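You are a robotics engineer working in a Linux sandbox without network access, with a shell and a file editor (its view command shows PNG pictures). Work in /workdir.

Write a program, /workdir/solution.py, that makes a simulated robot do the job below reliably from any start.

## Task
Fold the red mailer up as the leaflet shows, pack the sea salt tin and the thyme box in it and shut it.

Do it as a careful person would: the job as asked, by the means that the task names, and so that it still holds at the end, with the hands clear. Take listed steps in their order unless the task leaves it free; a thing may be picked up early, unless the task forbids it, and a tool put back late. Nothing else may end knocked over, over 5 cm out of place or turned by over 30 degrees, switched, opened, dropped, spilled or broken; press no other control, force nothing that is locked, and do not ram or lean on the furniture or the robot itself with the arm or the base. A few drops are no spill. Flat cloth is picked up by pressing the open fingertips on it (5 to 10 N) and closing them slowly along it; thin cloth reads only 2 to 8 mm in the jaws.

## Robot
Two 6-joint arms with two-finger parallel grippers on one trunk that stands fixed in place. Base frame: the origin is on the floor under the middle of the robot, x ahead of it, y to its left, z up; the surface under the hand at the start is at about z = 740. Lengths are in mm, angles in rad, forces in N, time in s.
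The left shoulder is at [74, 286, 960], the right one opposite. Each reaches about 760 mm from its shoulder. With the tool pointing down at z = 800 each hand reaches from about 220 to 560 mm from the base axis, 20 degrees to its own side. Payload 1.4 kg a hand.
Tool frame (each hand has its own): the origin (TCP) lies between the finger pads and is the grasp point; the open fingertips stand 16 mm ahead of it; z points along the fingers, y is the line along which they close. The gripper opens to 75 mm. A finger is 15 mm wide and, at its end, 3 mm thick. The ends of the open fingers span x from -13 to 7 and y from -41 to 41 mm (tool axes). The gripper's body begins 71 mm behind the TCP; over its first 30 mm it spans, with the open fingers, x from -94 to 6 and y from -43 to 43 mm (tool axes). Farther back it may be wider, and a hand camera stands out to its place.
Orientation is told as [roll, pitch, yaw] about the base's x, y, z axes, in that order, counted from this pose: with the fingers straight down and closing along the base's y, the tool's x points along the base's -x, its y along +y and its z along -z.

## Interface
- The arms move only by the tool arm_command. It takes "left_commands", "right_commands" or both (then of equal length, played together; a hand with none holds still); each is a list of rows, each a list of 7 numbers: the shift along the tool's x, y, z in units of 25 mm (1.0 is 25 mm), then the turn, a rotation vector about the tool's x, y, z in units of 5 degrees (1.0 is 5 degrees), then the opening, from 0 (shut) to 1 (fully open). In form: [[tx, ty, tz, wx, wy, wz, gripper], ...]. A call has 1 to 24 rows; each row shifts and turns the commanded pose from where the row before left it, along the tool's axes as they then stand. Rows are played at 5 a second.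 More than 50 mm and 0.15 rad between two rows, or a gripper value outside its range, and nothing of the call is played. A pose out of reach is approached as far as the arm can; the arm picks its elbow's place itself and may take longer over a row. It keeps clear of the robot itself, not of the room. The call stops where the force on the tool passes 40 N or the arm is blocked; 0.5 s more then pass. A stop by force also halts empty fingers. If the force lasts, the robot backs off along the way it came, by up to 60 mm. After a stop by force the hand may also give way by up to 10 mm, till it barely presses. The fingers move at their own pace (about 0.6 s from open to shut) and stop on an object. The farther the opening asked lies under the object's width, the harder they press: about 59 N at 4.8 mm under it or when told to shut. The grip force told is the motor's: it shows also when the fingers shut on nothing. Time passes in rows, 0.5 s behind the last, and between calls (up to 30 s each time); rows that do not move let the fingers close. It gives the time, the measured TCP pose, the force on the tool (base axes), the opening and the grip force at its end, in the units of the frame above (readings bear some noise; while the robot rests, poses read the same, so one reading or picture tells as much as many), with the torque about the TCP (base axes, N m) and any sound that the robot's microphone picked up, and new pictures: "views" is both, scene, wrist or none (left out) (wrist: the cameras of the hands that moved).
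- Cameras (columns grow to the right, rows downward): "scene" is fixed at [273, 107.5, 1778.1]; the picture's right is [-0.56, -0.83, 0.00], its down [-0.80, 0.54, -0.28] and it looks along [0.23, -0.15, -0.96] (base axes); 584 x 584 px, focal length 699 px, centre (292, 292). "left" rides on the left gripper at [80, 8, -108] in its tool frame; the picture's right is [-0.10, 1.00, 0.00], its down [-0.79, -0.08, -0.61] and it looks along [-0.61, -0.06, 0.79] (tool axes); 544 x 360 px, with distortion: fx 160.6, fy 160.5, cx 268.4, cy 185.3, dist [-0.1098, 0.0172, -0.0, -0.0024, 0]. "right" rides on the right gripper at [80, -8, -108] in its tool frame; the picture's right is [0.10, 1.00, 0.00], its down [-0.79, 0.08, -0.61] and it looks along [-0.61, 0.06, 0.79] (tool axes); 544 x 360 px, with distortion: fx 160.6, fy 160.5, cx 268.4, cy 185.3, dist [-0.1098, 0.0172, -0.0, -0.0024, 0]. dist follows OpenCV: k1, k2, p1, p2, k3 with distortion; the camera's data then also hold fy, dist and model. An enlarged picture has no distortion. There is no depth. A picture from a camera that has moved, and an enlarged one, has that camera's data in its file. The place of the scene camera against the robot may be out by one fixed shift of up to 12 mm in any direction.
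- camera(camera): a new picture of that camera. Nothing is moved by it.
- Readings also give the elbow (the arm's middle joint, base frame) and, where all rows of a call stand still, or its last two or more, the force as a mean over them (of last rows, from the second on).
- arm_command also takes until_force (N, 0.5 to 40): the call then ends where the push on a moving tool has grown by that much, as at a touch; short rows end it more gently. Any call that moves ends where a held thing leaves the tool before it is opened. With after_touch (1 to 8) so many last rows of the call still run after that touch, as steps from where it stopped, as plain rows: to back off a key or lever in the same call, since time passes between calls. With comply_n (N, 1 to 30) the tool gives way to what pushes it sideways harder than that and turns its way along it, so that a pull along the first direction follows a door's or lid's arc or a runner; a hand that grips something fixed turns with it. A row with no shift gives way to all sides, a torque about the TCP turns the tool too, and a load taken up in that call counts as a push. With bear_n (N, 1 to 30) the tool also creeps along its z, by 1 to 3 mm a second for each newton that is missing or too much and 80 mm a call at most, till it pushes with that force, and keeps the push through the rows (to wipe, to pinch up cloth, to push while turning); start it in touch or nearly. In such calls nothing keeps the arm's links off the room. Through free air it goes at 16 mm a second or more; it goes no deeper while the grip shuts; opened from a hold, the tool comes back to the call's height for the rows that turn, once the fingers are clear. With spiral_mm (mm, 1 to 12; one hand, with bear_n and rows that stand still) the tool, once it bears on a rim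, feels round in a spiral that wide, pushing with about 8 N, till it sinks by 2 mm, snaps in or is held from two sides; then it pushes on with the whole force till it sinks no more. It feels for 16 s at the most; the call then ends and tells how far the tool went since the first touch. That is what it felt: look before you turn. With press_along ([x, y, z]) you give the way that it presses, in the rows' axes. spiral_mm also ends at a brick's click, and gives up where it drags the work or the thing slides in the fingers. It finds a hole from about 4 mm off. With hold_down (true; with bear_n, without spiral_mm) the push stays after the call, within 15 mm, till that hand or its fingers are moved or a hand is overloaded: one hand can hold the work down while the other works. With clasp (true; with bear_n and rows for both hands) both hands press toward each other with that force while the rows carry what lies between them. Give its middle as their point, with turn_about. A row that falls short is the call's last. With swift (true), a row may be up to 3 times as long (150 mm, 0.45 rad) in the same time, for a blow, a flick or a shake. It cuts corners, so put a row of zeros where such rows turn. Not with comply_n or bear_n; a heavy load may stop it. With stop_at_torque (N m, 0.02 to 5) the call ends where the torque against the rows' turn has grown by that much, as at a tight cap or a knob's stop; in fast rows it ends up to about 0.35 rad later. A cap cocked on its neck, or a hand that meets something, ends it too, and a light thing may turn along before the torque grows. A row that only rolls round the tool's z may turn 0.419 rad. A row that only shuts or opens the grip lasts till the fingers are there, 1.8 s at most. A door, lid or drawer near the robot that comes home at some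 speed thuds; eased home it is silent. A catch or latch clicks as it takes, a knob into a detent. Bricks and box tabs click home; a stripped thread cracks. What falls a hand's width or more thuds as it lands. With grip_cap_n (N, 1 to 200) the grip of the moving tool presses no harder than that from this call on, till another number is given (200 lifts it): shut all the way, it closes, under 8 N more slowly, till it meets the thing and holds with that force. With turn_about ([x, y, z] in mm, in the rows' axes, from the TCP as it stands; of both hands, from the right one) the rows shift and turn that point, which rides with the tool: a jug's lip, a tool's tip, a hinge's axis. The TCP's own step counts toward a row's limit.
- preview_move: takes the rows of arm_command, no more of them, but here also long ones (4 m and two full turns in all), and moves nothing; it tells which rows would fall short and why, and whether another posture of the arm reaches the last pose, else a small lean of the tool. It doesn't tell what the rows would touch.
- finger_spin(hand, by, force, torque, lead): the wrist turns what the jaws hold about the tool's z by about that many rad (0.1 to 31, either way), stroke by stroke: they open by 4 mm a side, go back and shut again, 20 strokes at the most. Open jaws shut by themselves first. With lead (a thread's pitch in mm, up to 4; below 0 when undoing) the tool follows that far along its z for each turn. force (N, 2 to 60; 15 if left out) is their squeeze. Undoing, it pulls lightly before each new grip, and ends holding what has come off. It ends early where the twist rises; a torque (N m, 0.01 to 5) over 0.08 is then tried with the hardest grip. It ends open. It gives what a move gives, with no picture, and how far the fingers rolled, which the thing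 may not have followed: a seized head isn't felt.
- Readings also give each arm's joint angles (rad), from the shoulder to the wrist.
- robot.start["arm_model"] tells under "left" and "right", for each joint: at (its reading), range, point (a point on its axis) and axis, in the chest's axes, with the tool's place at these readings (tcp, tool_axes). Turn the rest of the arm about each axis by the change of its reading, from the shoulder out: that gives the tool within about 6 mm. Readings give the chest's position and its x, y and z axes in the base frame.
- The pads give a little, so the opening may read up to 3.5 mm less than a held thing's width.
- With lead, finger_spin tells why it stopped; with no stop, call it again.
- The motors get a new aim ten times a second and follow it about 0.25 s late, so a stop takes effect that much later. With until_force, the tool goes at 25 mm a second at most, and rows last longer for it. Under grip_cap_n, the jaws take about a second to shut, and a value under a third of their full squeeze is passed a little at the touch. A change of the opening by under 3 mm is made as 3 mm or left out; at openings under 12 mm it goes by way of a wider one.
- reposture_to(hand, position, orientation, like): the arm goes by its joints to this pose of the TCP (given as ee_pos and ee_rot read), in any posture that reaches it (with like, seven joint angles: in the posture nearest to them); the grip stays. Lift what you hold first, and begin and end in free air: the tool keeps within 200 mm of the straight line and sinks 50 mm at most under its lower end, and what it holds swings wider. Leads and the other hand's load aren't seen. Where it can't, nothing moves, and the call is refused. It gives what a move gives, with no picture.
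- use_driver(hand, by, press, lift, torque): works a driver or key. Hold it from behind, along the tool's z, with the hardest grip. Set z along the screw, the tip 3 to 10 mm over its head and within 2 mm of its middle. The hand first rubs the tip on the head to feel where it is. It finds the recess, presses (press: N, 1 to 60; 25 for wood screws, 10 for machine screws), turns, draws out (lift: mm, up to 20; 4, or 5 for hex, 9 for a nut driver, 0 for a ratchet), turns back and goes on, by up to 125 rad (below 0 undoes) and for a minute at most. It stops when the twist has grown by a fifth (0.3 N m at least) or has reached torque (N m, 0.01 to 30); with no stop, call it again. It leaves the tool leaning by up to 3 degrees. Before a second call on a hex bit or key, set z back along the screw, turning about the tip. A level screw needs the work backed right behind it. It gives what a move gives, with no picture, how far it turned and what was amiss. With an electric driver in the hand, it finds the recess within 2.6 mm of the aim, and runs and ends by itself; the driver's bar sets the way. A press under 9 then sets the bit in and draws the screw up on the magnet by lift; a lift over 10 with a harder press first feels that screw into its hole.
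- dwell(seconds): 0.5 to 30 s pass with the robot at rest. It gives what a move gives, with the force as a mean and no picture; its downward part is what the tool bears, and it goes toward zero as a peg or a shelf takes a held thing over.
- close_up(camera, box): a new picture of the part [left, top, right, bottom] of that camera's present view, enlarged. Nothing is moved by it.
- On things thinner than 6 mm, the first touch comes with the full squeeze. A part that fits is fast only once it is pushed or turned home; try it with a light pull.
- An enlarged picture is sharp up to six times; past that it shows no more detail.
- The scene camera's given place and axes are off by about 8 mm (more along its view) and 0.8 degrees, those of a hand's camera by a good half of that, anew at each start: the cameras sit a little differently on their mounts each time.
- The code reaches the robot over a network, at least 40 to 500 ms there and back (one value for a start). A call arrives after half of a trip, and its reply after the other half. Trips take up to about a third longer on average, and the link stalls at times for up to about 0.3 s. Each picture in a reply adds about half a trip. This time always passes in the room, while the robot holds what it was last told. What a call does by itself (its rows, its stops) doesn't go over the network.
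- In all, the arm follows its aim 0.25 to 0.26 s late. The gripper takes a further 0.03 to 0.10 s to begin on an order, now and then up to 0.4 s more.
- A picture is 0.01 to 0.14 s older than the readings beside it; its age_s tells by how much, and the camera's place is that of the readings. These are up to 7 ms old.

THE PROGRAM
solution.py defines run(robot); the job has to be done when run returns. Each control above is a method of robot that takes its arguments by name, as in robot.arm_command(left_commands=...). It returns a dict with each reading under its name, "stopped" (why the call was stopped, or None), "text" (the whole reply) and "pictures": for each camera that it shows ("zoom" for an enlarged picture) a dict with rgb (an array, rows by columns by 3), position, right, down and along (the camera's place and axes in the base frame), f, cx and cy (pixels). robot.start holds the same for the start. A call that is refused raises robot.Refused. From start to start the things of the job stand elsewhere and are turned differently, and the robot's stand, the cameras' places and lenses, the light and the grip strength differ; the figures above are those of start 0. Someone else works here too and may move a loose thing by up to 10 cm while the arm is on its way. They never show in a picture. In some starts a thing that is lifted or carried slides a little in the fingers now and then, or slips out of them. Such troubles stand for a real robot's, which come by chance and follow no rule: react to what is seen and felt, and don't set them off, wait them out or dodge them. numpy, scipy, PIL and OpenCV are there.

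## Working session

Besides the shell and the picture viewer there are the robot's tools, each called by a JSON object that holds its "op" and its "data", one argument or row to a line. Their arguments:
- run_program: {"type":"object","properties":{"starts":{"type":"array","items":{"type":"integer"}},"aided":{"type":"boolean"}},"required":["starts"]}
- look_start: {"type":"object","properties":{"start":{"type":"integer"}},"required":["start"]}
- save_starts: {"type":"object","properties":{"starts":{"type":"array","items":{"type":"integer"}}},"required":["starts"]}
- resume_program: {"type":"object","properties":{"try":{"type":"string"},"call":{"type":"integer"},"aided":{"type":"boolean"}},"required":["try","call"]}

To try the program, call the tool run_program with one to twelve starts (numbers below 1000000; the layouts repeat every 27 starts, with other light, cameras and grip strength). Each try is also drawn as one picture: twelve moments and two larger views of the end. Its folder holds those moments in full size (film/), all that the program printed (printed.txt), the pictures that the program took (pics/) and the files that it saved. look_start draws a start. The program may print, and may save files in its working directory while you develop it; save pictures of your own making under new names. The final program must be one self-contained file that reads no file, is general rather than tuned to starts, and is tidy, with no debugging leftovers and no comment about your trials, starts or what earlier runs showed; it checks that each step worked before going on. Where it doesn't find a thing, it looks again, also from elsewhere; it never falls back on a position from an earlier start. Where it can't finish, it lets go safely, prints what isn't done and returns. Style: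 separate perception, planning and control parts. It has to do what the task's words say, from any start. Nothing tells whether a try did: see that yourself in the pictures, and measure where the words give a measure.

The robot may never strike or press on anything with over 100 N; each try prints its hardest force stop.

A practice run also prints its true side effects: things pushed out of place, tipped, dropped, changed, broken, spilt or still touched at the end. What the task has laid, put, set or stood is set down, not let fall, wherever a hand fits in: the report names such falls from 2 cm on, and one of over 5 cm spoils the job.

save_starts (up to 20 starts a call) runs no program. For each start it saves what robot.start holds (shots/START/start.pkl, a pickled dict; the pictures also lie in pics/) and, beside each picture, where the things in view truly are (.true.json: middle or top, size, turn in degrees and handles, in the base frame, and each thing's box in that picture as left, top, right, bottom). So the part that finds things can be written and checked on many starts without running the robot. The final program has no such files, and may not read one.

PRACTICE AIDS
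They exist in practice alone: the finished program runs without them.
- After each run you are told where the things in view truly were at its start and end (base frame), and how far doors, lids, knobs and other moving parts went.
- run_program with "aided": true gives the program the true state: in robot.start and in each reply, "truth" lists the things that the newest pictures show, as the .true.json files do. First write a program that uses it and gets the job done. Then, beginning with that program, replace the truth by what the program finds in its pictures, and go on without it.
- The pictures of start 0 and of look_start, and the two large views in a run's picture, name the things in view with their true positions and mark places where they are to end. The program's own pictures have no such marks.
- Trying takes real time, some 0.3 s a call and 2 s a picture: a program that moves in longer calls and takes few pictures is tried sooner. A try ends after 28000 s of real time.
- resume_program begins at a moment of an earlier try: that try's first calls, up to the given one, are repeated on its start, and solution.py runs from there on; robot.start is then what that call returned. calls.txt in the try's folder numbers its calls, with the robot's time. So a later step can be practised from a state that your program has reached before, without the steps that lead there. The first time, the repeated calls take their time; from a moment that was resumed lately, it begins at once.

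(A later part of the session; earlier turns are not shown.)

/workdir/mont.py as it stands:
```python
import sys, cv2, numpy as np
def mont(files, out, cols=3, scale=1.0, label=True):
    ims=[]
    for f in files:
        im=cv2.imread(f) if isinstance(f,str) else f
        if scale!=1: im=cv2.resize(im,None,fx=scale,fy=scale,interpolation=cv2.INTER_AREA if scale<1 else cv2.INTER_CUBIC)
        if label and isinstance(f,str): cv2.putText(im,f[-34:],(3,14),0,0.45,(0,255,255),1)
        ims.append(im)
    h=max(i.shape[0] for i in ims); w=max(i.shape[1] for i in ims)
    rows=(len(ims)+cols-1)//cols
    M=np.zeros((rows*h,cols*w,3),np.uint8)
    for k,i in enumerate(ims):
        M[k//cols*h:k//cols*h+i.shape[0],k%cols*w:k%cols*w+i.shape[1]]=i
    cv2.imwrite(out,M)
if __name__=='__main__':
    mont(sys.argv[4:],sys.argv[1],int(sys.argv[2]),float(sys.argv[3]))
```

View /tmp/m.png

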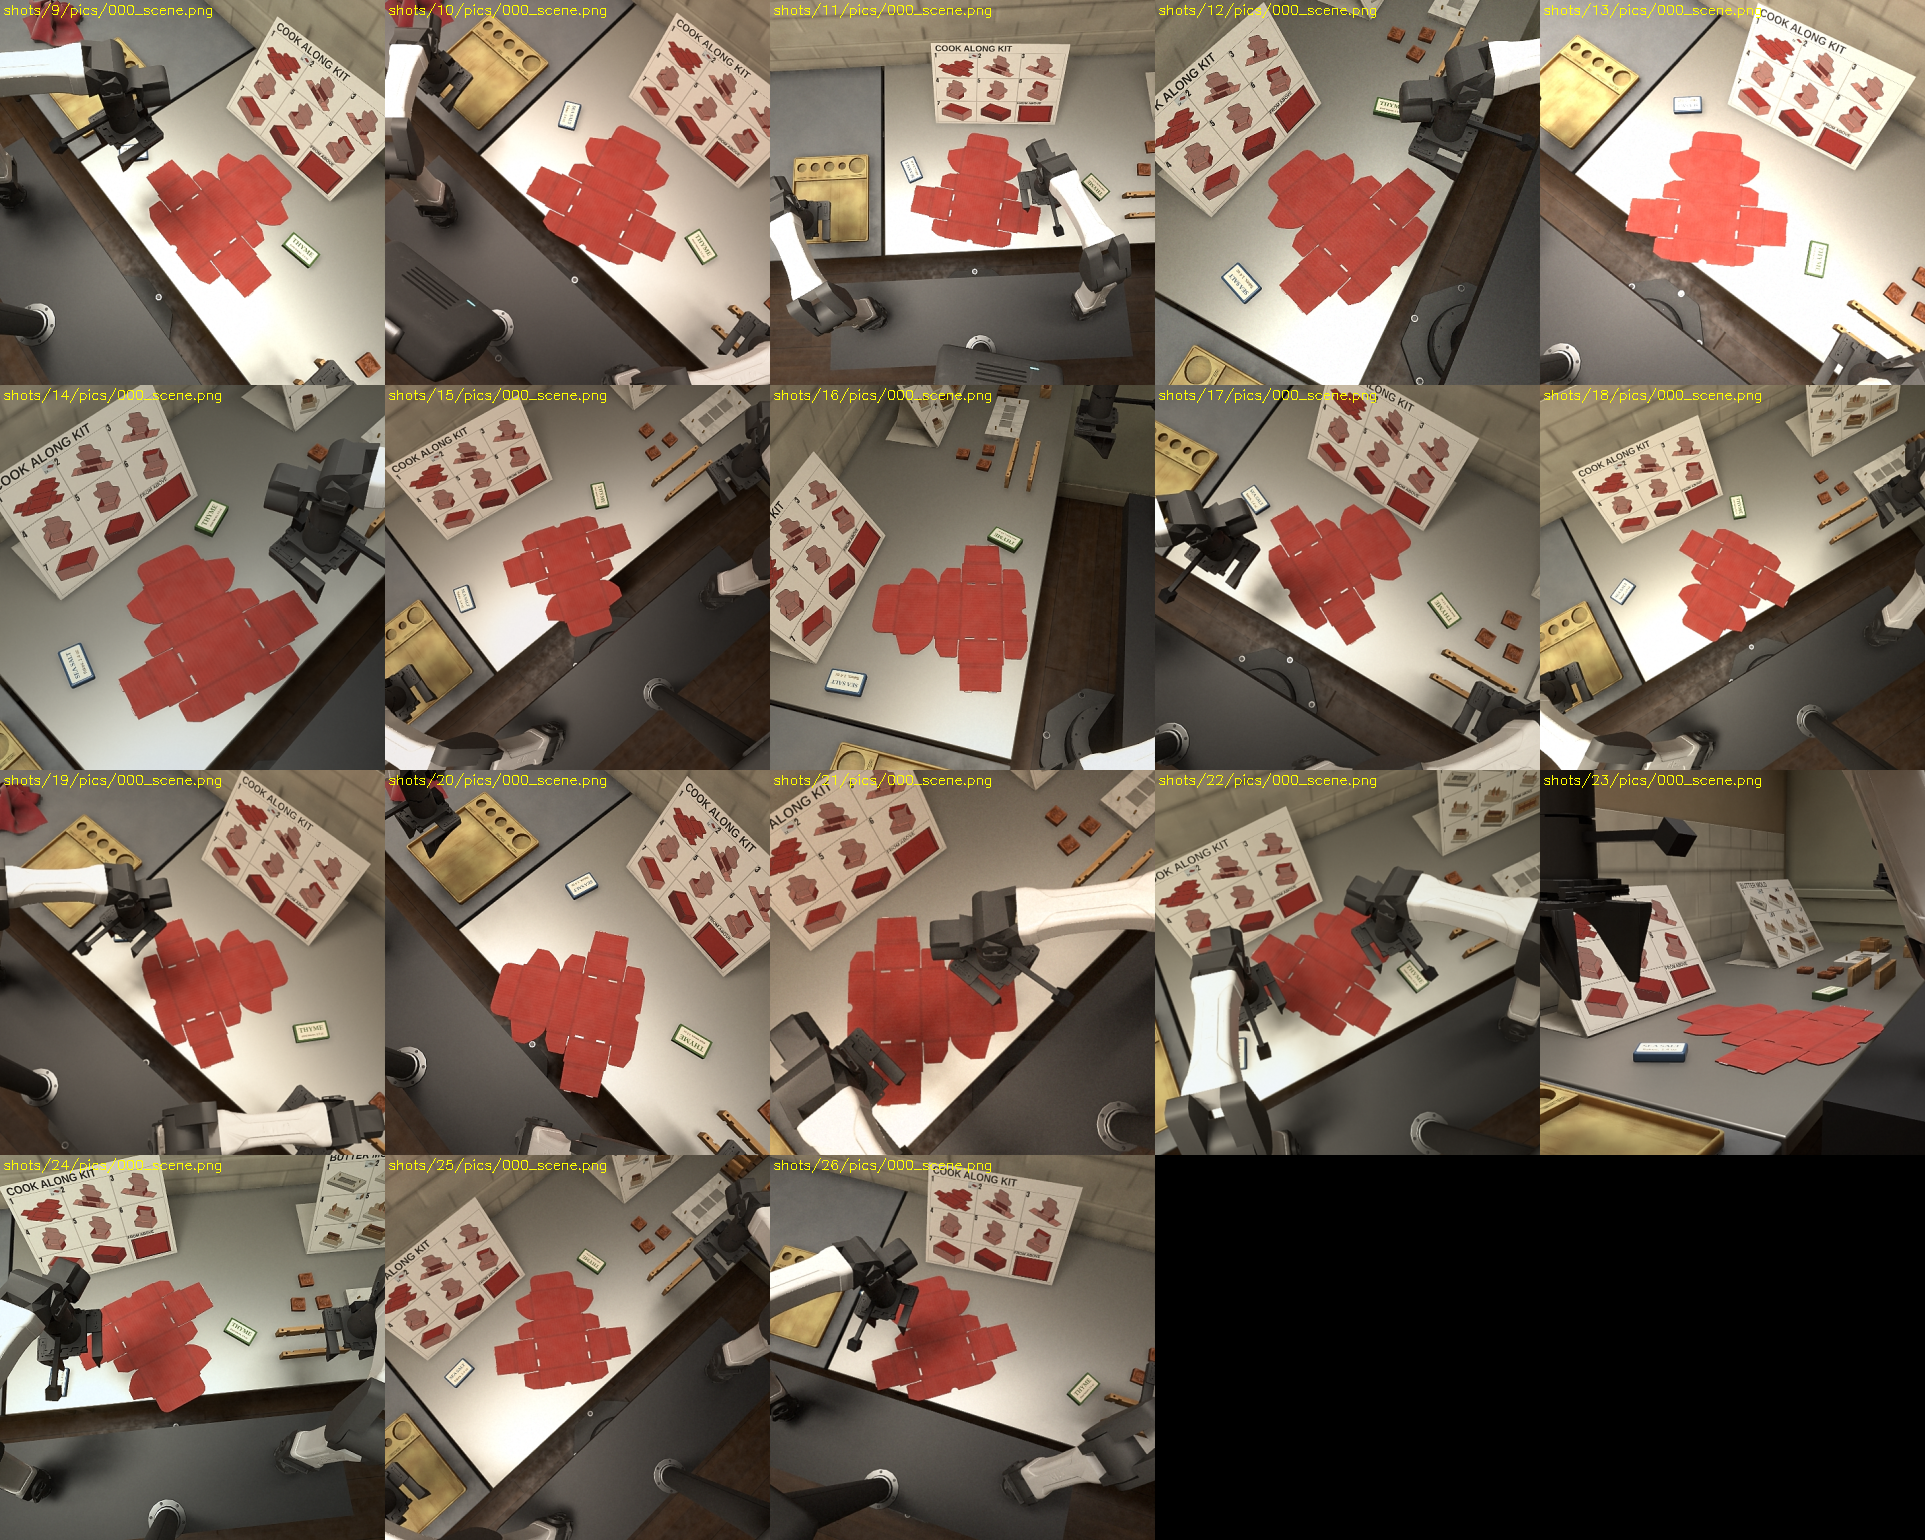

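{"op": "run_program", "data": {
  "starts": [2],
  "aided": true
}}

```text
start 2: the program ran to its end; ended at 6 s after 9 calls; force stops 0; side effects: none; picture: runs/003_start2/film.png
truly, at the start (base frame, mm): red mailer middle [312.0, -124.0, 741.0], turned -118.0 degrees; sea salt tin middle [503.0, 97.0, 749.0], turned -165.0 degrees; red mailer inside top [316.0, -126.0, 743.0], turned -118.0 degrees; thyme box middle [262.0, -390.0, 749.0], turned 76.0 degrees; bamboo tray middle [399.0, 430.0, 750.0], turned -90.0 degrees; red mailer right inner wall middle [223.0, -287.0, 741.0], turned to 0.0 degrees (shut 90.0, open 0.0); red mailer right wall top middle [239.0, -258.0, 741.0], turned to 0.0 degrees (shut 90.0, open 0.0); red mailer right outer wall middle [255.0, -229.0, 741.0], turned to -0.0 degrees (shut 90.0, open 0.0); red mailer right back ear middle [332.0, -258.0, 741.0], turned to 0.0 degrees (shut 90.0, open 0.0); red mailer right front ear middle [189.0, -180.0, 741.0], turned to -0.0 degrees (shut 90.0, open 0.0); red mailer right lid wing middle [409.0, -290.0, 741.0], turned to 0.0 degrees (shut 90.0, open 0.0); red mailer back wall middle [385.0, -164.0, 741.0], turned to -0.0 degrees (shut 90.0, open 0.0); red mailer front wall middle [240.0, -84.0, 741.0], turned to 0.0 degrees (shut 90.0, open 0.0); red mailer lid middle [457.0, -202.0, 741.0], turned to -0.0 degrees (shut 90.0, open 0.0); red mailer tuck flap middle [525.0, -239.0, 741.0], turned to -0.0 degrees (shut 90.0, open 0.0); red mailer left back ear middle [435.0, -68.0, 741.0], turned to 0.0 degrees (shut 90.0, open 0.0)
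truly, at the end (base frame, mm): red mailer middle [312.0, -124.0, 741.0], turned -118.0 degrees; sea salt tin middle [503.0, 97.0, 749.0], turned -165.0 degrees; red mailer inside top [316.0, -126.0, 743.0], turned -118.0 degrees; thyme box middle [262.0, -390.0, 749.0], turned 76.0 degrees; bamboo tray middle [399.0, 430.0, 750.0], turned -90.0 degrees; red mailer right inner wall middle [223.0, -287.0, 741.0], turned to 0.0 degrees (shut 90.0, open 0.0); red mailer right wall top middle [239.0, -258.0, 741.0], turned to 0.0 degrees (shut 90.0, open 0.0); red mailer right outer wall middle [255.0, -229.0, 741.0], turned to -0.0 degrees (shut 90.0, open 0.0); red mailer right back ear middle [332.0, -258.0, 741.0], turned to 0.0 degrees (shut 90.0, open 0.0); red mailer right front ear middle [189.0, -180.0, 741.0], turned to -0.0 degrees (shut 90.0, open 0.0); red mailer right lid wing middle [409.0, -290.0, 741.0], turned to 0.0 degrees (shut 90.0, open 0.0); red mailer back wall middle [385.0, -164.0, 741.0], turned to -0.0 degrees (shut 90.0, open 0.0); red mailer front wall middle [240.0, -84.0, 741.0], turned to 0.0 degrees (shut 90.0, open 0.0); red mailer lid middle [457.0, -202.0, 741.0], turned to -0.0 degrees (shut 90.0, open 0.0); red mailer tuck flap middle [525.0, -239.0, 741.0], turned to -0.0 degrees (shut 90.0, open 0.0); red mailer left back ear middle [435.0, -68.0, 741.0], turned to 0.0 degrees (shut 90.0, open 0.0)
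truly, parts that move: red mailer right inner wall turns from 90 (shut) to 0 (open) degrees: 0 at the start, 0 to 0 on the way, 0 at the end; red mailer right wall top turns from 90 (shut) to 0 (open) degrees: 0 at the start, 0 to 0 on the way, 0 at the end; red mailer right outer wall turns from 90 (shut) to 0 (open) degrees: -0 at the start, -0 to -0 on the way, -0 at the end; red mailer right back ear turns from 90 (shut) to 0 (open) degrees: 0 at the start, 0 to 0 on the way, 0 at the end; red mailer right front ear turns from 90 (shut) to 0 (open) degrees: -0 at the start, -0 to -0 on the way, -0 at the end; red mailer right lid wing turns from 90 (shut) to 0 (open) degrees: 0 at the start, 0 to 0 on the way, 0 at the end; red mailer back wall turns from 90 (shut) to 0 (open) degrees: -0 at the start, -0 to -0 on the way, -0 at the end; red mailer front wall turns from 90 (shut) to 0 (open) degrees: 0 at the start, 0 to 0 on the way, 0 at the end
 [[213.0, -307.0, 741.0]], 'moves': 'turns', 'axis': [-0.88, 0.48, 0.0], 'pivot': [238.0, -261.0, 741.0], 'now': 0.0, 'shut_open': [90.0, 0.0]}
{'name': 'red mailer right wall top', 'centre': [239.0, -258.0, 741.0], 'moves': 'turns', 'axis': [-0.88, 0.48, 0.0], 'pivot': [241.0, -255.0, 741.0], 'now': 0.0, 'shut_open': [90.0, 0.0]}
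{'name': 'red mailer right outer wall', 'centre': [255.0, -229.0, 741.0], 'moves': 'turns', 'axis': [-0.88, 0.48, 0.0], 'pivot': [270.0, -202.0, 741.0], 'now': -0.0, 'shut_open': [90.0, 0.0]}
{'name': 'red mailer right back ear', 'centre': [332.0, -258.0, 741.0], 'handles': [[321.0, -271.0, 741.0]], 'moves': 'turns', 'axis': [-0.88, 0.48, 0.0], 'pivot': [345.0, -239.0, 741.0], 'now': 0.0, 'shut_open': [90.0, 0.0]}
{'name': 'red mailer right front ear', 'centre': [189.0, -180.0, 741.0], 'handles': [[184.0, -197.0, 741.0]], 'moves': 'turns', 'axis': [-0.88, 0.48, 0.0], 'pivot': [198.0, -159.0, 741.0], 'now': -0.0, 'shut_open': [90.0, 0.0]}
{'name': 'red mailer right lid wing', 'centre': [409.0, -290.0, 741.0], 'handles': [[408.0, -314.0, 741.0]], 'moves': 'turns', 'axis': [-0.88, 0.48, 0.0], 'pivot': [419.0, -269.0, 741.0], 'now': 0.0, 'shut_open': [90.0, 0.0]}
{'name': 'red mailer back wall', 'centre': [385.0, -164.0, 741.0], 'moves': 'turns', 'axis': [-0.48, -0.88, 0.0], 'pivot': [358.0, -149.0, 741.0], 'now': -0.0, 'shut_open': [90.0, 0.0]}
{'name': 'red mailer front wall', 'centre': [240.0, -84.0, 741.0], 'moves': 'turns', 'axis': [0.48, 0.88, 0.0], 'pivot': [266.0, -99.0, 741.0], 'now': 0.0, 'shut_open': [90.0, 0.0]}
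{'name': 'red mailer lid', 'centre': [457.0, -202.0, 741.0], 'moves': 'turns', 'axis': [-0.48, -0.88, 0.0], 'pivot': [412.0, -178.0, 741.0], 'now': -0.0, 'shut_open': [90.0, 0.0]}
{'name': 'red mailer tuck flap', 'centre': [525.0, -239.0, 741.0], 'handles': [[542.0, -249.0, 741.0]], 'moves': 'turns', 'axis': [-0.48, -0.88, 0.0], 'pivot': [501.0, -227.0, 741.0], 'now': -0.0, 'shut_open': [90.0, 0.0]}
{'name': 'red mailer left back ear', 'centre': [435.0, -68.0, 741.0], 'handles': [[440.0, -51.0, 741.0]], 'moves': 'turns', 'axis': [0.88, -0.48, 0.0], 'pivot': [426.0, -89.0, 741.0], 'now': 0.0, 'shut_open': [90.0, 0.0]}
2.13 times; it has an f, cx and cy of its own
{'position': array([ 135.8,  -25.2, 1800.6]), 'right': array([ 0.1723, -0.9851,  0.    ]), 'down': array([-0.9606, -0.168 , -0.2214]), 'along': array([ 0.2181,  0.0381, -0.9752]), 'f': 1206.5, 'cx': -38.4, 'cy': 622.4, 'age_s': 0.04, 'rgb': (584, 584, 3)}
```

```bash
cd /workdir; ls runs runs/003_start2 runs/003_start2/*/; head -c 1500 runs/003_start2/printed.txt; cat runs/003_start2/calls.txt; python3 mont.py /tmp/m.png 3 1 $(ls runs/003_start2/pics/*zoom*.png)
```

```text
runs:
003_start2

runs/003_start2:
calls.txt
film
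film.png
pics
printed.txt
solution.py

runs/003_start2/film/:
00_0s.png
01_0s.png
02_0s.png
03_5s.png
04_5s.png
05_5s.png
06_5s.png
07_5s.png
08_5s.png
09_6s.png
10_6s.png
11_6s.png

runs/003_start2/pics/:
000_left.json
000_left.png
000_right.json
000_right.png
000_scene.json
000_scene.png
001_zoom.json
001_zoom.png
002_zoom.json
002_zoom.png
003_zoom.json
003_zoom.png
004_zoom.json
004_zoom.png
005_zoom.json
005_zoom.png
006_zoom.json
006_zoom.png
007_zoom.json
007_zoom.png
008_zoom.json
008_zoom.png
010_zoom.json
010_zoom.png
['Refused', 'start']
{'name': 'red mailer', 'centre': [312.0, -124.0, 741.0], 'size': [176.0, 105.0, 3.0], 'yaw': -118.0, 'tilt': 0, 'foot_top_z': [740.0, 743.0]}
{'name': 'sea salt tin', 'centre': [503.0, 97.0, 749.0], 'size': [84.0, 52.0, 18.0], 'yaw': -165.0, 'tilt': 0, 'foot_top_z': [740.0, 758.0]}
{'name': 'red mailer inside', 'top': [316.0, -126.0, 743.0], 'size': [132.0, 78.0], 'yaw': -118.0}
{'name': 'thyme box', 'centre': [262.0, -390.0, 749.0], 'size': [90.0, 48.0, 18.0], 'yaw': 76.0, 'tilt': 0, 'foot_top_z': [740.0, 758.0]}
{'name': 'bamboo tray', 'centre': [399.0, 430.0, 750.0], 'size': [258.0, 300.0, 20.0], 'yaw': -90.0, 'tilt': 0, 'foot_top_z': [740.0, 760.0]}
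{'name': 'red mailer right inner wall', 'centre': [223.0, -287.0, 741.0], 'handles': [[213.0, -307.0, 741.0]], 'moves': 'turns', 'axis': [-0.88, 0.48, 0.0], 'pivot': [238.0, -261.0, 741.0], 'now': 0.0, 'shut_open': [90.0, 0.0]}
{'name': 'red mailer right wall top', 'centre': [239.0, -258.0, 741.0], 'moves': 'turns', 'axis': [-0.88, 0.48, 0.0], 'pivot': [241.0, -255.0, 741.0], 'now': 0.0, 'shut_open': [90.0, 0.0]}
{'name': 'red mailer right outer wall', 'centre': [255.0, -229.0, 741.0], 'moves': 'turns', 'axis': [-0.88, 0.48, 0.0], 'pivot': [270.0, -202.0, 741.0], 'now': -0.0, 'shut_open': [90.0, 0.0]}
{'name': 'red mailer right back ear', 'centre': [332.0, -258.0, 741.0], 'handles': [[321.0, -271.0, 741.0]], 'moves': 'turns', 'axis': [-0.88, 0.48, 0.0], 'pivot': [345.0, -239.0, 741.0], 'now': 0.0, 'shut_op1 0.3 s close_up
2 0.9 s close_up
3 1.6 s close_up
4 2.3 s close_up
5 3.0 s close_up
6 3.8 s close_up
7 4.5 s close_up
8 5.2 s close_up
9 5.8 s close_up
```

View /tmp/m.png

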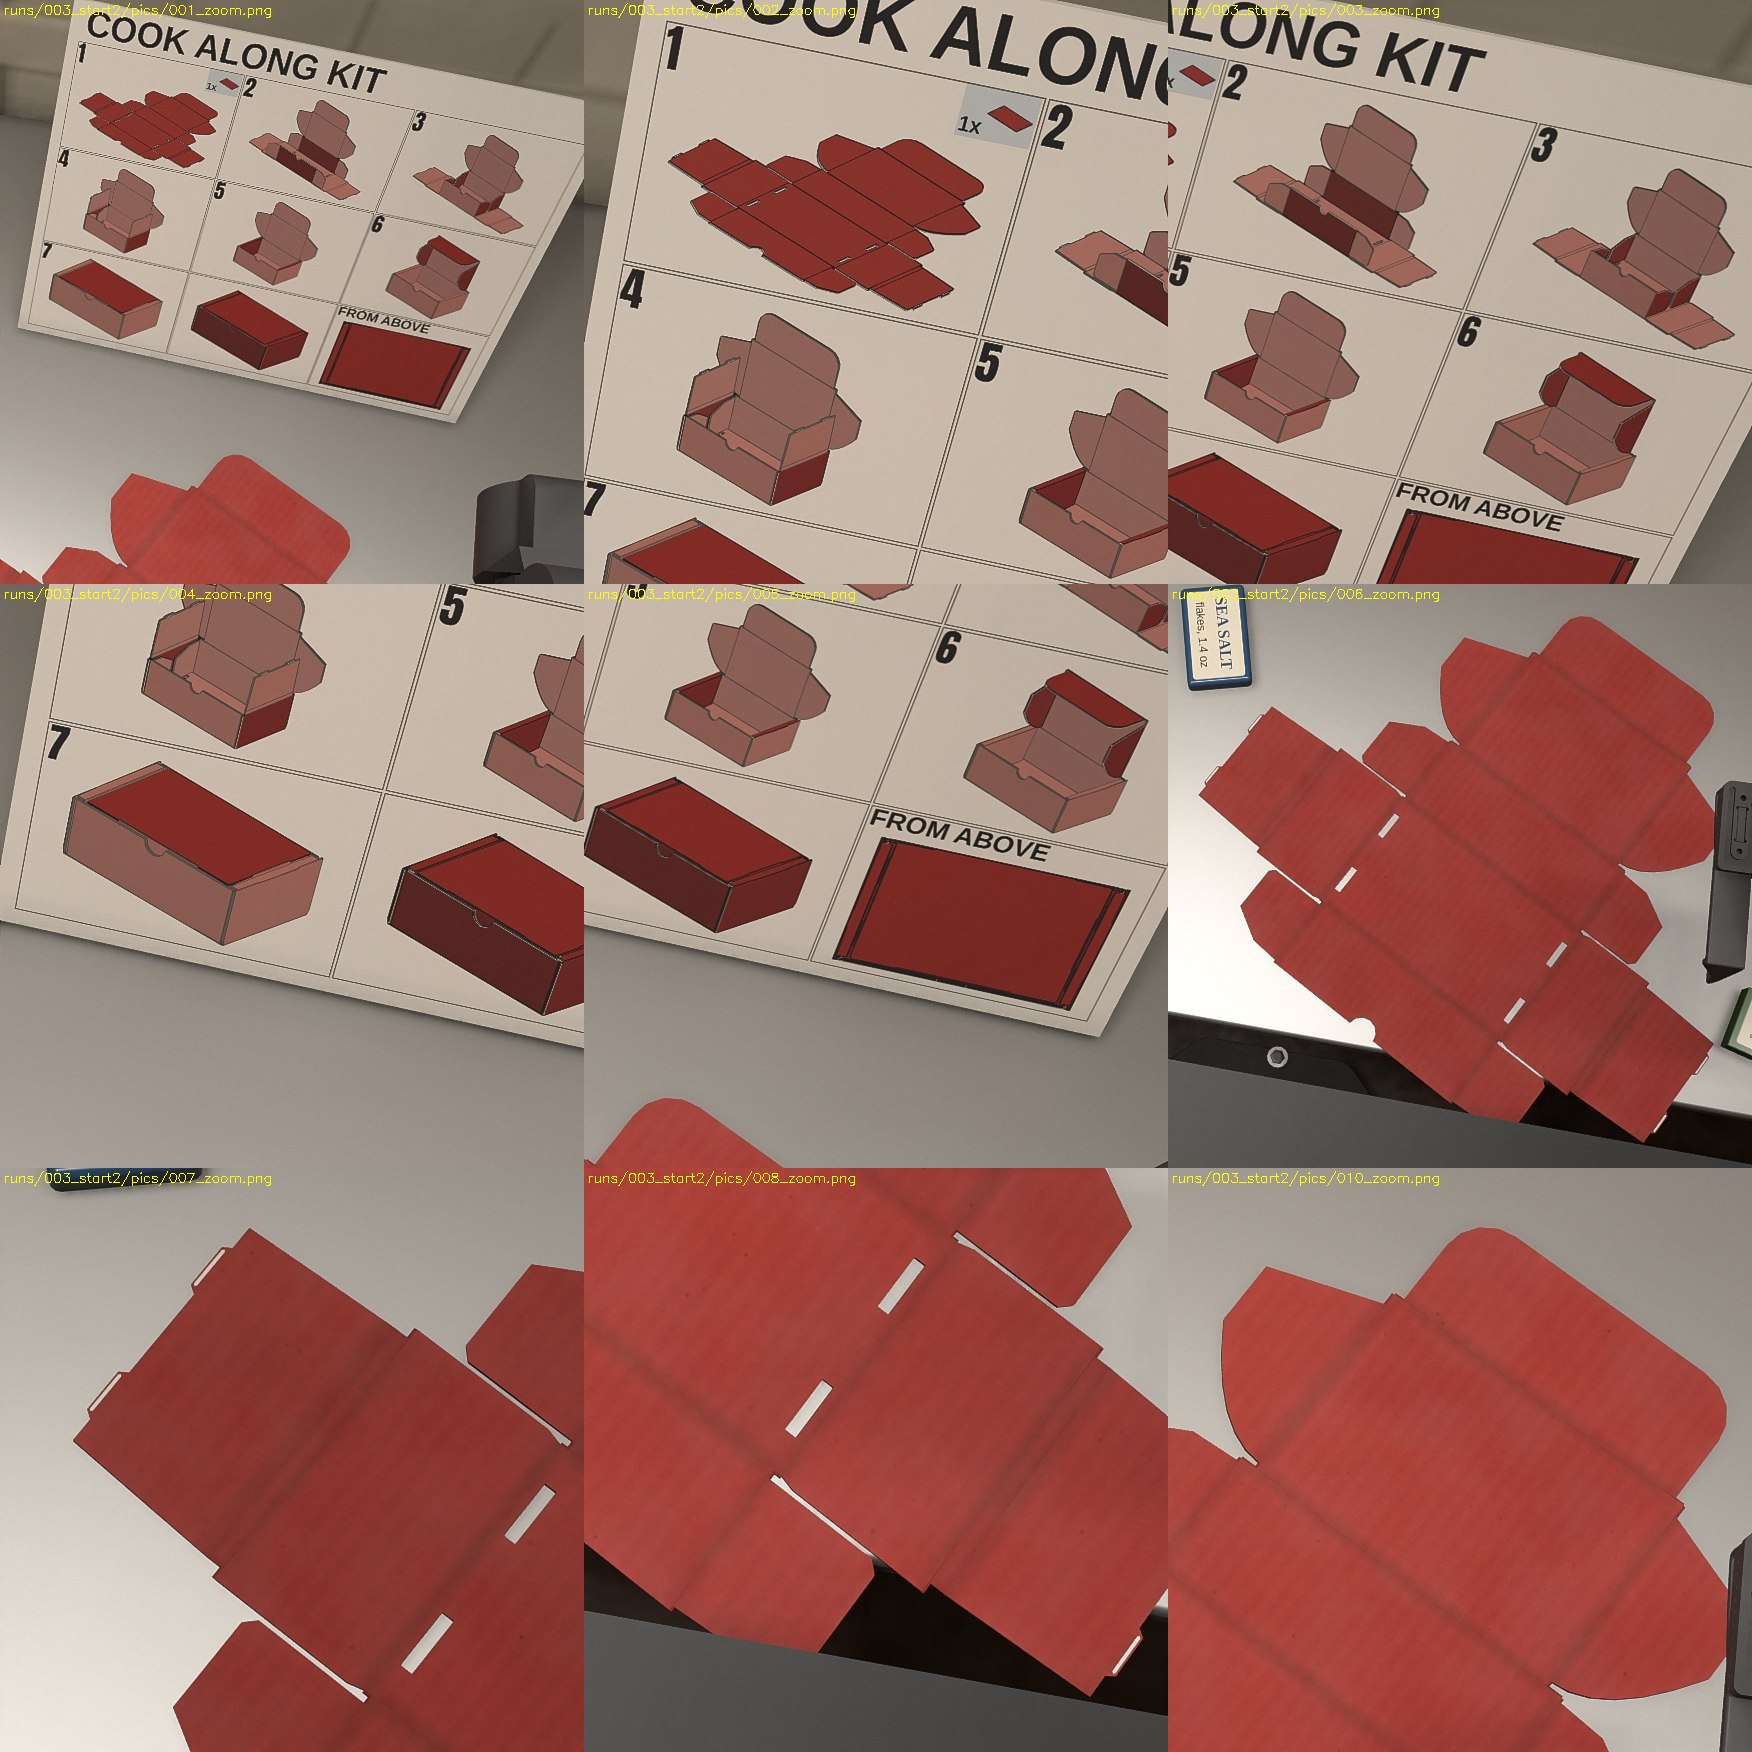

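```bash
cd /workdir; which gcc g++ cc clang; python3 --version; python3 -m pip list 2>/dev/null | head -40; python3 - <<'E'
import json,pickle,numpy as np
acc={}
for i in range(27):
    th={}
    for c in ['scene','left','right']:
        for t in json.load(open(f'shots/{i}/pics/000_{c}.true.json'))['things']: th[t['name']]=t
    m=th['red mailer']; a=np.radians(m['yaw']); R=np.array([[np.cos(a),-np.sin(a)],[np.sin(a),np.cos(a)]]); c=np.array(m['centre'][:2])
    for n,t in th.items():
        if 'pivot' in t and 'mailer' in n:
            acc.setdefault(n,[]).append(np.r_[R.T@(np.array(t['pivot'][:2])-c),R.T@(np.array(t['centre'][:2])-c)])
    s=pickle.load(open(f'shots/{i}/start.pkl','rb'))
    p=s['pictures']
    if i<12: print(i,s['left_ee_pos'],s['right_ee_pos'],s['chest position'],p['scene']['f'],p['left']['f'],p['left']['rgb'].shape,p['left']['dist'], [k for k in p['scene'] if k in('dist',)])
for n,v in acc.items(): print(n,len(v),np.mean(v,0).round(1))
E
```

```text
Python 3.13.15
0 [263.9, 61.6, 986.5] [379.3, -208.6, 951.1] [0.1, -0.1, 960.0] 699.3 160.6 (360, 544, 3) [-0.1098  0.0172 -0.     -0.0024  0.    ] []
1 [300.7, 144.7, 1002.7] [276.1, -436.4, 968.9] [-0.1, 0.1, 960.1] 571.6 160.6 (360, 544, 3) [-0.1098  0.0172 -0.     -0.0024  0.    ] []
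2 [305.0, 378.1, 947.3] [265.7, -293.0, 1004.4] [0.1, -0.1, 959.8] 566.1 160.6 (360, 544, 3) [-0.1098  0.0172 -0.     -0.0024  0.    ] []
3 [323.9, 228.9, 948.9] [282.1, -434.2, 948.0] [-0.1, -0.0, 960.0] 494.9 160.6 (360, 544, 3) [-0.1098  0.0172 -0.     -0.0024  0.    ] []
4 [300.9, 259.1, 988.0] [377.5, -439.4, 950.5] [0.2, 0.1, 959.9] 657.9 160.6 (360, 544, 3) [-0.1098  0.0172 -0.     -0.0024  0.    ] []
5 [306.1, 129.6, 950.8] [265.8, -459.5, 1000.5] [-0.1, 0.1, 959.9] 532.1 160.6 (360, 544, 3) [-0.1098  0.0172 -0.     -0.0024  0.    ] []
6 [265.9, 459.6, 1016.7] [309.4, -117.9, 951.2] [0.1, 0.1, 960.1] 802.3 160.6 (360, 544, 3) [-0.1098  0.0172 -0.     -0.0024  0.    ] []
7 [283.4, 435.6, 1000.8] [330.2, -215.8, 949.3] [-0.1, 0.1, 959.9] 719.8 160.6 (360, 544, 3) [-0.1098  0.0172 -0.     -0.0024  0.    ] []
8 [290.8, 424.9, 1011.9] [281.5, -569.7, 951.0] [0.2, -0.1, 960.2] 489.5 160.6 (360, 544, 3) [-0.1098  0.0172 -0.     -0.0024  0.    ] []
9 [298.2, 156.8, 1014.0] [261.0, -468.0, 1001.2] [0.1, 0.0, 960.0] 575.5 160.6 (360, 544, 3) [-0.1098  0.0172 -0.     -0.0024  0.    ] []
10 [256.2, 477.0, 978.2] [270.5, -450.1, 984.7] [0.1, -0.2, 960.1] 759.3 160.6 (360, 544, 3) [-0.1098  0.0172 -0.     -0.0024  0.    ] []
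11 [278.5, 438.4, 998.9] [346.3, -191.3, 949.0] [-0.2, 0.3, 960.0] 639.0 160.6 (360, 544, 3) [-0.1098  0.0172 -0.     -0.0024  0.    ] []
red mailer right front ear 17 [ 84.8 -83.5 107.8 -81.2]
red mailer right inner wall 18 [1.56e+02 2.00e-01 1.86e+02 1.00e-01]
red mailer right wall top 16 [1.492e+02 2.000e-01 1.526e+02 1.000e-01]
red mailer right outer wall 17 [8.820e+01 2.000e-01 1.189e+02 1.000e-01]
red mailer right back ear 12 [ 85.   83.8 107.9  81.6]
red mailer front wall 16 [ -0.1 -52.3  -0.1 -82.6]
red mailer left front ear 17 [ -85.   -83.8 -108.1  -81.6]
red mailer back wall 16 [-0.1 52.6 -0.1 83.3]
red mailer right lid wing 14 [ 77.  162.9  99.4 164.6]
red mailer left outer wall 17 [-8.840e+01  1.000e-01 -1.191e+02  0.000e+00]
red mailer left wall top 15 [-149.5    0.2 -152.9    0.2]
red mailer left inner wall 14 [-156.1    0.2 -186.1    0.2]
red mailer left back ear 9 [ -84.8   83.9 -108.    81.8]
red mailer left lid wing 5 [-77.1 162.9 -99.3 164.9]
red mailer lid 10 [-1.000e-01  1.137e+02 -0.000e+00  1.646e+02]
red mailer tuck flap 8 [  0.3 215.2   0.4 242.2]which: no gcc in (/usr/local/sbin:/usr/local/bin:/usr/sbin:/usr/bin:/sbin:/bin)
which: no g++ in (/usr/local/sbin:/usr/local/bin:/usr/sbin:/usr/bin:/sbin:/bin)
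which: no cc in (/usr/local/sbin:/usr/local/bin:/usr/sbin:/usr/bin:/sbin:/bin)
which: no clang in (/usr/local/sbin:/usr/local/bin:/usr/sbin:/usr/bin:/sbin:/bin)
```

{"op": "save_starts", "data": {
  "starts": [27,28,29,34,43,50,77,104]
}}

```text
shots/27: start.pkl, pics/000_scene.true.json, pics/000_right.true.json, pics/000_left.true.json
shots/28: start.pkl, pics/000_scene.true.json, pics/000_right.true.json, pics/000_left.true.json
shots/29: start.pkl, pics/000_scene.true.json, pics/000_right.true.json, pics/000_left.true.json
shots/34: start.pkl, pics/000_scene.true.json, pics/000_right.true.json, pics/000_left.true.json
shots/43: start.pkl, pics/000_scene.true.json, pics/000_right.true.json, pics/000_left.true.json
shots/50: start.pkl, pics/000_scene.true.json, pics/000_right.true.json, pics/000_left.true.json
shots/77: start.pkl, pics/000_scene.true.json, pics/000_right.true.json, pics/000_left.true.json
shots/104: start.pkl, pics/000_scene.true.json, pics/000_right.true.json, pics/000_left.true.json
```

```bash
cd /workdir; python3 - <<'E'
import json,pickle
for i in [0,27,1,28,2,29,7,34,16,43,23,50,77,104]:
    th={}
    for c in ['scene','left','right']:
        for t in json.load(open(f'shots/{i}/pics/000_{c}.true.json'))['things']: th[t['name']]=t
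    s=pickle.load(open(f'shots/{i}/start.pkl','rb'))
    t=th['red mailer']
    print(i,t['centre'],t['yaw'],th['sea salt tin']['centre'], s['pictures']['scene']['position'].round(),s['pictures']['scene']['f'])
E
python3 mont.py /tmp/m.png 4 0.6 $(for i in 27 28 29 34 43 50 77 104; do echo shots/$i/pics/000_scene.png; done)
python3 -c "
import importlib.util
for m in ['matplotlib','numba','mujoco','skimage','sklearn','torch']: print(m, importlib.util.find_spec(m) is not None)"
```

```text
0 [473.0, -49.0, 741.0] -97.0 [374.0, 216.0, 749.0] [ 273.  108. 1778.] 699.3
27 [473.0, -49.0, 741.0] -97.0 [374.0, 216.0, 749.0] [ 306.  -40. 1876.] 424.3
1 [418.0, 39.0, 741.0] -77.0 [410.0, 328.0, 749.0] [ 313. -205. 1793.] 571.6
28 [418.0, 38.0, 741.0] -77.0 [410.0, 328.0, 749.0] [ 260.  194. 1844.] 594.8
2 [312.0, -124.0, 741.0] -118.0 [503.0, 97.0, 749.0] [ 136.  -25. 1801.] 566.1
29 [312.0, -124.0, 741.0] -119.0 [503.0, 97.0, 749.0] [  34.  162. 2121.] 802.3
7 [482.0, -90.0, 741.0] -92.0 [514.0, 221.0, 749.0] [ 302.  583. 1597.] 719.8
34 [482.0, -90.0, 741.0] -92.0 [514.0, 221.0, 749.0] [ 176.   10. 1851.] 416.6
16 [488.0, -40.0, 741.0] -78.0 [743.0, 226.0, 749.0] [ 390.  555. 1696.] 667.9
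43 [488.0, -40.0, 741.0] -78.0 [743.0, 226.0, 749.0] [ 374.  358. 1775.] 611.5
23 [368.0, -76.0, 741.0] -98.0 [533.0, 154.0, 749.0] [  33.  822. 1051.] 802.3
50 [368.0, -76.0, 741.0] -98.0 [533.0, 154.0, 749.0] [  66. -311. 2070.] 802.3
77 [368.0, -76.0, 741.0] -98.0 [533.0, 154.0, 749.0] [ 216.   -9. 1795.] 528.5
104 [368.0, -76.0, 741.0] -98.0 [533.0, 154.0, 749.0] [ -36. -145. 2051.] 686.6
matplotlib False
numba False
mujoco True
skimage False
sklearn False
torch False
```

View /tmp/m.png

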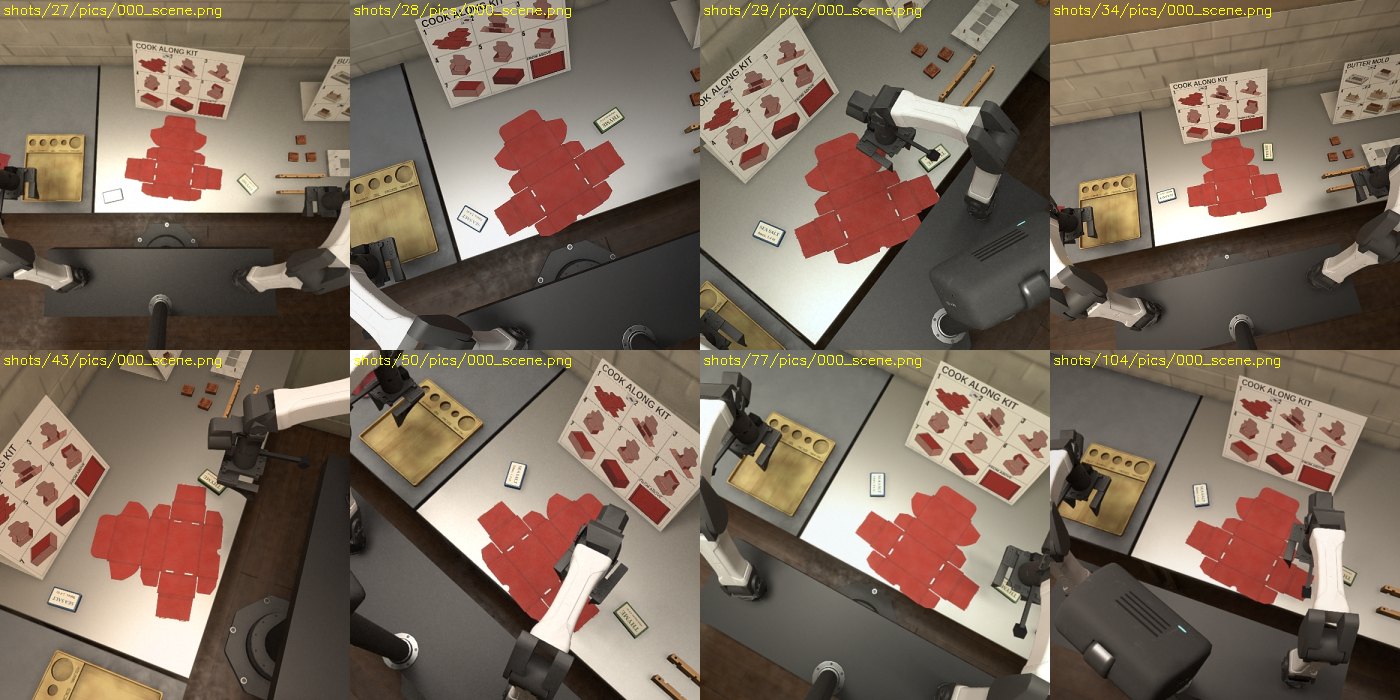

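```bash
cd /workdir; python3 -c "import mujoco; print(mujoco.__version__)"; cat > /tmp/rect.py <<'E'
import json,cv2,numpy as np
def rect(name,c,yaw,u0,u1,v0,v1,s):
    im=cv2.imread(name+'.png'); j=json.load(open(name+'.json'))
    u,v=np.meshgrid(np.arange(u0,u1,1/s),np.arange(v1,v0,-1/s))
    a=np.radians(yaw)
    P=np.stack([c[0]+np.cos(a)*u-np.sin(a)*v,c[1]+np.sin(a)*u+np.cos(a)*v,u*0+742.8],-1)-j['position']
    z=P@np.array(j['along'])
    return cv2.remap(im,(j['cx']+j['f']*(P@np.array(j['right']))/z-.5).astype('f'),(j['cy']+j['f']*(P@np.array(j['down']))/z-.5).astype('f'),cv2.INTER_CUBIC)
c=np.array([312,-124.]);yaw=-118.4
for it in range(2):
    r=rect('runs/003_start2/pics/006_zoom',c,yaw,-120,120,-60,60,4)
    m=(r[...,1]>130).astype(np.uint8)
    n,l,st,ce=cv2.connectedComponentsWithStats(m)
    pts=np.array([[ce[i][0]/4-120,60-ce[i][1]/4] for i in range(1,n) if 900<st[i,4]<2200 and st[i,3]>60 and st[i,2]<40])
    print(pts,[ (st[i,2]/4,st[i,3]/4) for i in range(1,n) if 900<st[i,4]<2200])
    o=pts.mean(0);d=pts[pts[:,0]>0].mean(0)-pts[pts[:,0]<0].mean(0)
    a=np.radians(yaw);c=c+np.array([[np.cos(a),-np.sin(a)],[np.sin(a),np.cos(a)]])@o;yaw+=np.degrees(np.arctan2(d[1],d[0]))
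    print(c,yaw)
S=4
out=rect('runs/003_start2/pics/006_zoom',c,yaw,-230,230,-130,280,S)
for k in ['007','008','010']:
    r=rect(f'runs/003_start2/pics/{k}_zoom',c,yaw,-230,230,-130,280,S)
    m=cv2.erode((r.sum(-1)>0).astype(np.uint8),np.ones((9,9)))>0
    out[m]=r[m]
m=((out[...,2].astype(int)-out[...,1])>45).astype(np.uint8)
cs,_=cv2.findContours(m,cv2.RETR_LIST,cv2.CHAIN_APPROX_NONE)
for cc in cs:
    if len(cc)>100:
        p=cv2.approxPolyDP(cc,2.0,True)[:,0]
        print([(round(x/S-230,1),round(280-y/S,1)) for x,y in p.tolist()])
for g in range(-220,240,20):
    cv2.line(out,((g+230)*S,0),((g+230)*S,out.shape[0]),(255,255,0),1) if g%100==0 else None; cv2.putText(out,str(g),((g+230)*S-10,12),0,.45,(0,0,0))
for g in range(-120,280,20):
    cv2.line(out,(0,(280-g)*S),(out.shape[1],(280-g)*S),(255,255,0),1) if g%100==0 else None; cv2.putText(out,str(g),(0,(280-g)*S+4),0,.45,(0,255,255))
cv2.imwrite('/tmp/m.png',out)
E
python3 /tmp/rect.py
```

```text
3.10.0
[[-70.0807945   32.6848865 ]
 [ 92.50548034  32.23098001]
 [-70.34885057 -21.94770115]
 [ 92.25426569 -22.511883  ]] [(np.float64(5.0), np.float64(22.0)), (np.float64(4.75), np.float64(21.75)), (np.float64(5.0), np.float64(22.25)), (np.float64(4.75), np.float64(22.0)), (np.float64(45.75), np.float64(5.0))]
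[ 311.2274676  -136.18110329] -118.57937846619458
[[-81.26070567  27.43244873]
 [ 81.36038961  27.40016234]
 [-81.3486016  -27.29894406]
 [ 81.25896112 -27.41357837]] [(np.float64(5.0), np.float64(22.0)), (np.float64(4.75), np.float64(22.0)), (np.float64(5.0), np.float64(22.25)), (np.float64(4.75), np.float64(22.0)), (np.float64(34.75), np.float64(3.5)), (np.float64(34.5), np.float64(3.25))]
[ 311.25263057 -136.19767009] -118.60526159629947
[(215.8, -19.2), (217.0, -20.2), (217.0, -34.0), (216.2, -35.0), (215.2, -34.2)]
[(79.5, -16.0), (83.2, -16.0), (84.0, -17.0), (84.0, -37.0), (83.2, -38.5), (79.5, -38.5), (78.8, -37.8), (78.8, -17.2)]
[(-79.8, -15.8), (-78.8, -16.8), (-78.8, -37.8), (-79.5, -38.5), (-83.2, -38.5), (-84.0, -37.8), (-84.0, -16.5)]
[(79.5, 38.8), (83.5, 38.8), (84.0, 38.0), (83.5, 16.5), (79.2, 16.5), (78.8, 17.2)]
[(-82.8, 39.0), (-79.8, 39.0), (-78.8, 38.2), (-78.8, 17.0), (-79.5, 16.2), (-82.8, 16.2), (-84.0, 17.2), (-84.0, 38.2)]
[(-216.5, 35.8), (-214.8, 34.8), (-214.8, 21.0), (-216.5, 19.5), (-213.8, 17.0), (-213.8, -16.5), (-216.5, -19.0), (-215.0, -19.8), (-215.0, -34.5), (-216.8, -34.8), (-213.8, -37.5), (-213.8, -46.0), (-150.0, -49.0), (-149.2, -49.8), (-149.0, -53.2), (-93.0, -53.2), (-89.2, -52.0), (-85.2, -53.0), (-85.0, -55.0), (-86.0, -55.8), (-128.8, -55.5), (-132.5, -59.2), (-132.5, -94.5), (-106.8, -109.0), (-86.2, -110.2), (-84.5, -112.0), (-81.2, -112.5), (-14.0, -112.5), (-11.2, -111.5), (-10.0, -107.5), (-6.0, -103.2), (0.0, -101.5), (6.0, -103.5), (9.5, -107.2), (10.8, -111.5), (12.2, -112.5), (84.8, -112.8), (86.0, -110.8), (100.8, -109.8), (132.8, -92.2), (132.8, -59.2), (129.0, -55.5), (86.0, -55.8), (85.0, -55.0), (85.2, -53.0), (88.2, -52.0), (93.5, -53.5), (149.2, -53.8), (150.0, -49.5), (213.8, -46.5), (214.5, -45.2), (214.5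, -37.5), (217.5, -34.8), (217.5, -19.2), (214.5, -16.8), (214.0, 16.8), (215.5, 18.8), (215.2, 36.5), (214.0, 38.2), (213.2, 46.2), (176.5, 48.8), (150.2, 49.5), (149.5, 50.0), (149.5, 53.5), (147.0, 54.0), (94.0, 54.0), (89.0, 52.5), (85.0, 53.8), (86.0, 56.0), (128.8, 56.0), (132.8, 60.2), (132.8, 95.2), (108.0, 109.8), (86.0, 111.0), (84.2, 113.8), (78.2, 113.8), (77.2, 114.8), (78.2, 116.5), (85.8, 117.5), (94.8, 121.2), (103.8, 127.8), (110.8, 134.5), (119.8, 145.5), (128.2, 158.2), (128.8, 171.2), (112.8, 195.8), (78.8, 207.5), (77.8, 208.5), (77.5, 214.2), (76.0, 215.2), (72.2, 215.8), (72.5, 247.0), (70.8, 255.8), (66.8, 262.0), (64.5, 264.0), (58.5, 267.8), (51.0, 269.2), (-49.5, 269.2), (-58.2, 267.5), (-66.0, 262.0), (-70.2, 255.2), (-71.8, 248.2), (-71.8, 215.8), (-72.5, 215.0), (-76.0, 215.0), (-77.2, 213.8), (-77.5, 208.0), (-128.0, 189.5), (-128.0, 158.5), (-120.5, 147.0), (-110.8, 134.8), (-102.8, 127.0), (-93.8, 120.8), (-85.0, 117.2), (-77.8, 116.2), (-77.2, 114.5), (-78.0, 113.8), (-83.8, 113.8), (-86.0, 111.0), (-107.5, 109.8), (-132.2, 95.5), (-132.5, 60.2), (-128.5, 56.0), (-85.8, 56.0), (-85.0, 55.5), (-85.5, 53.0), (-88.5, 52.2), (-93.0, 53.8), (-99.8, 54.0), (-148.8, 53.8), (-149.8, 49.5), (-213.2, 46.8), (-213.8, 38.0)]
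```

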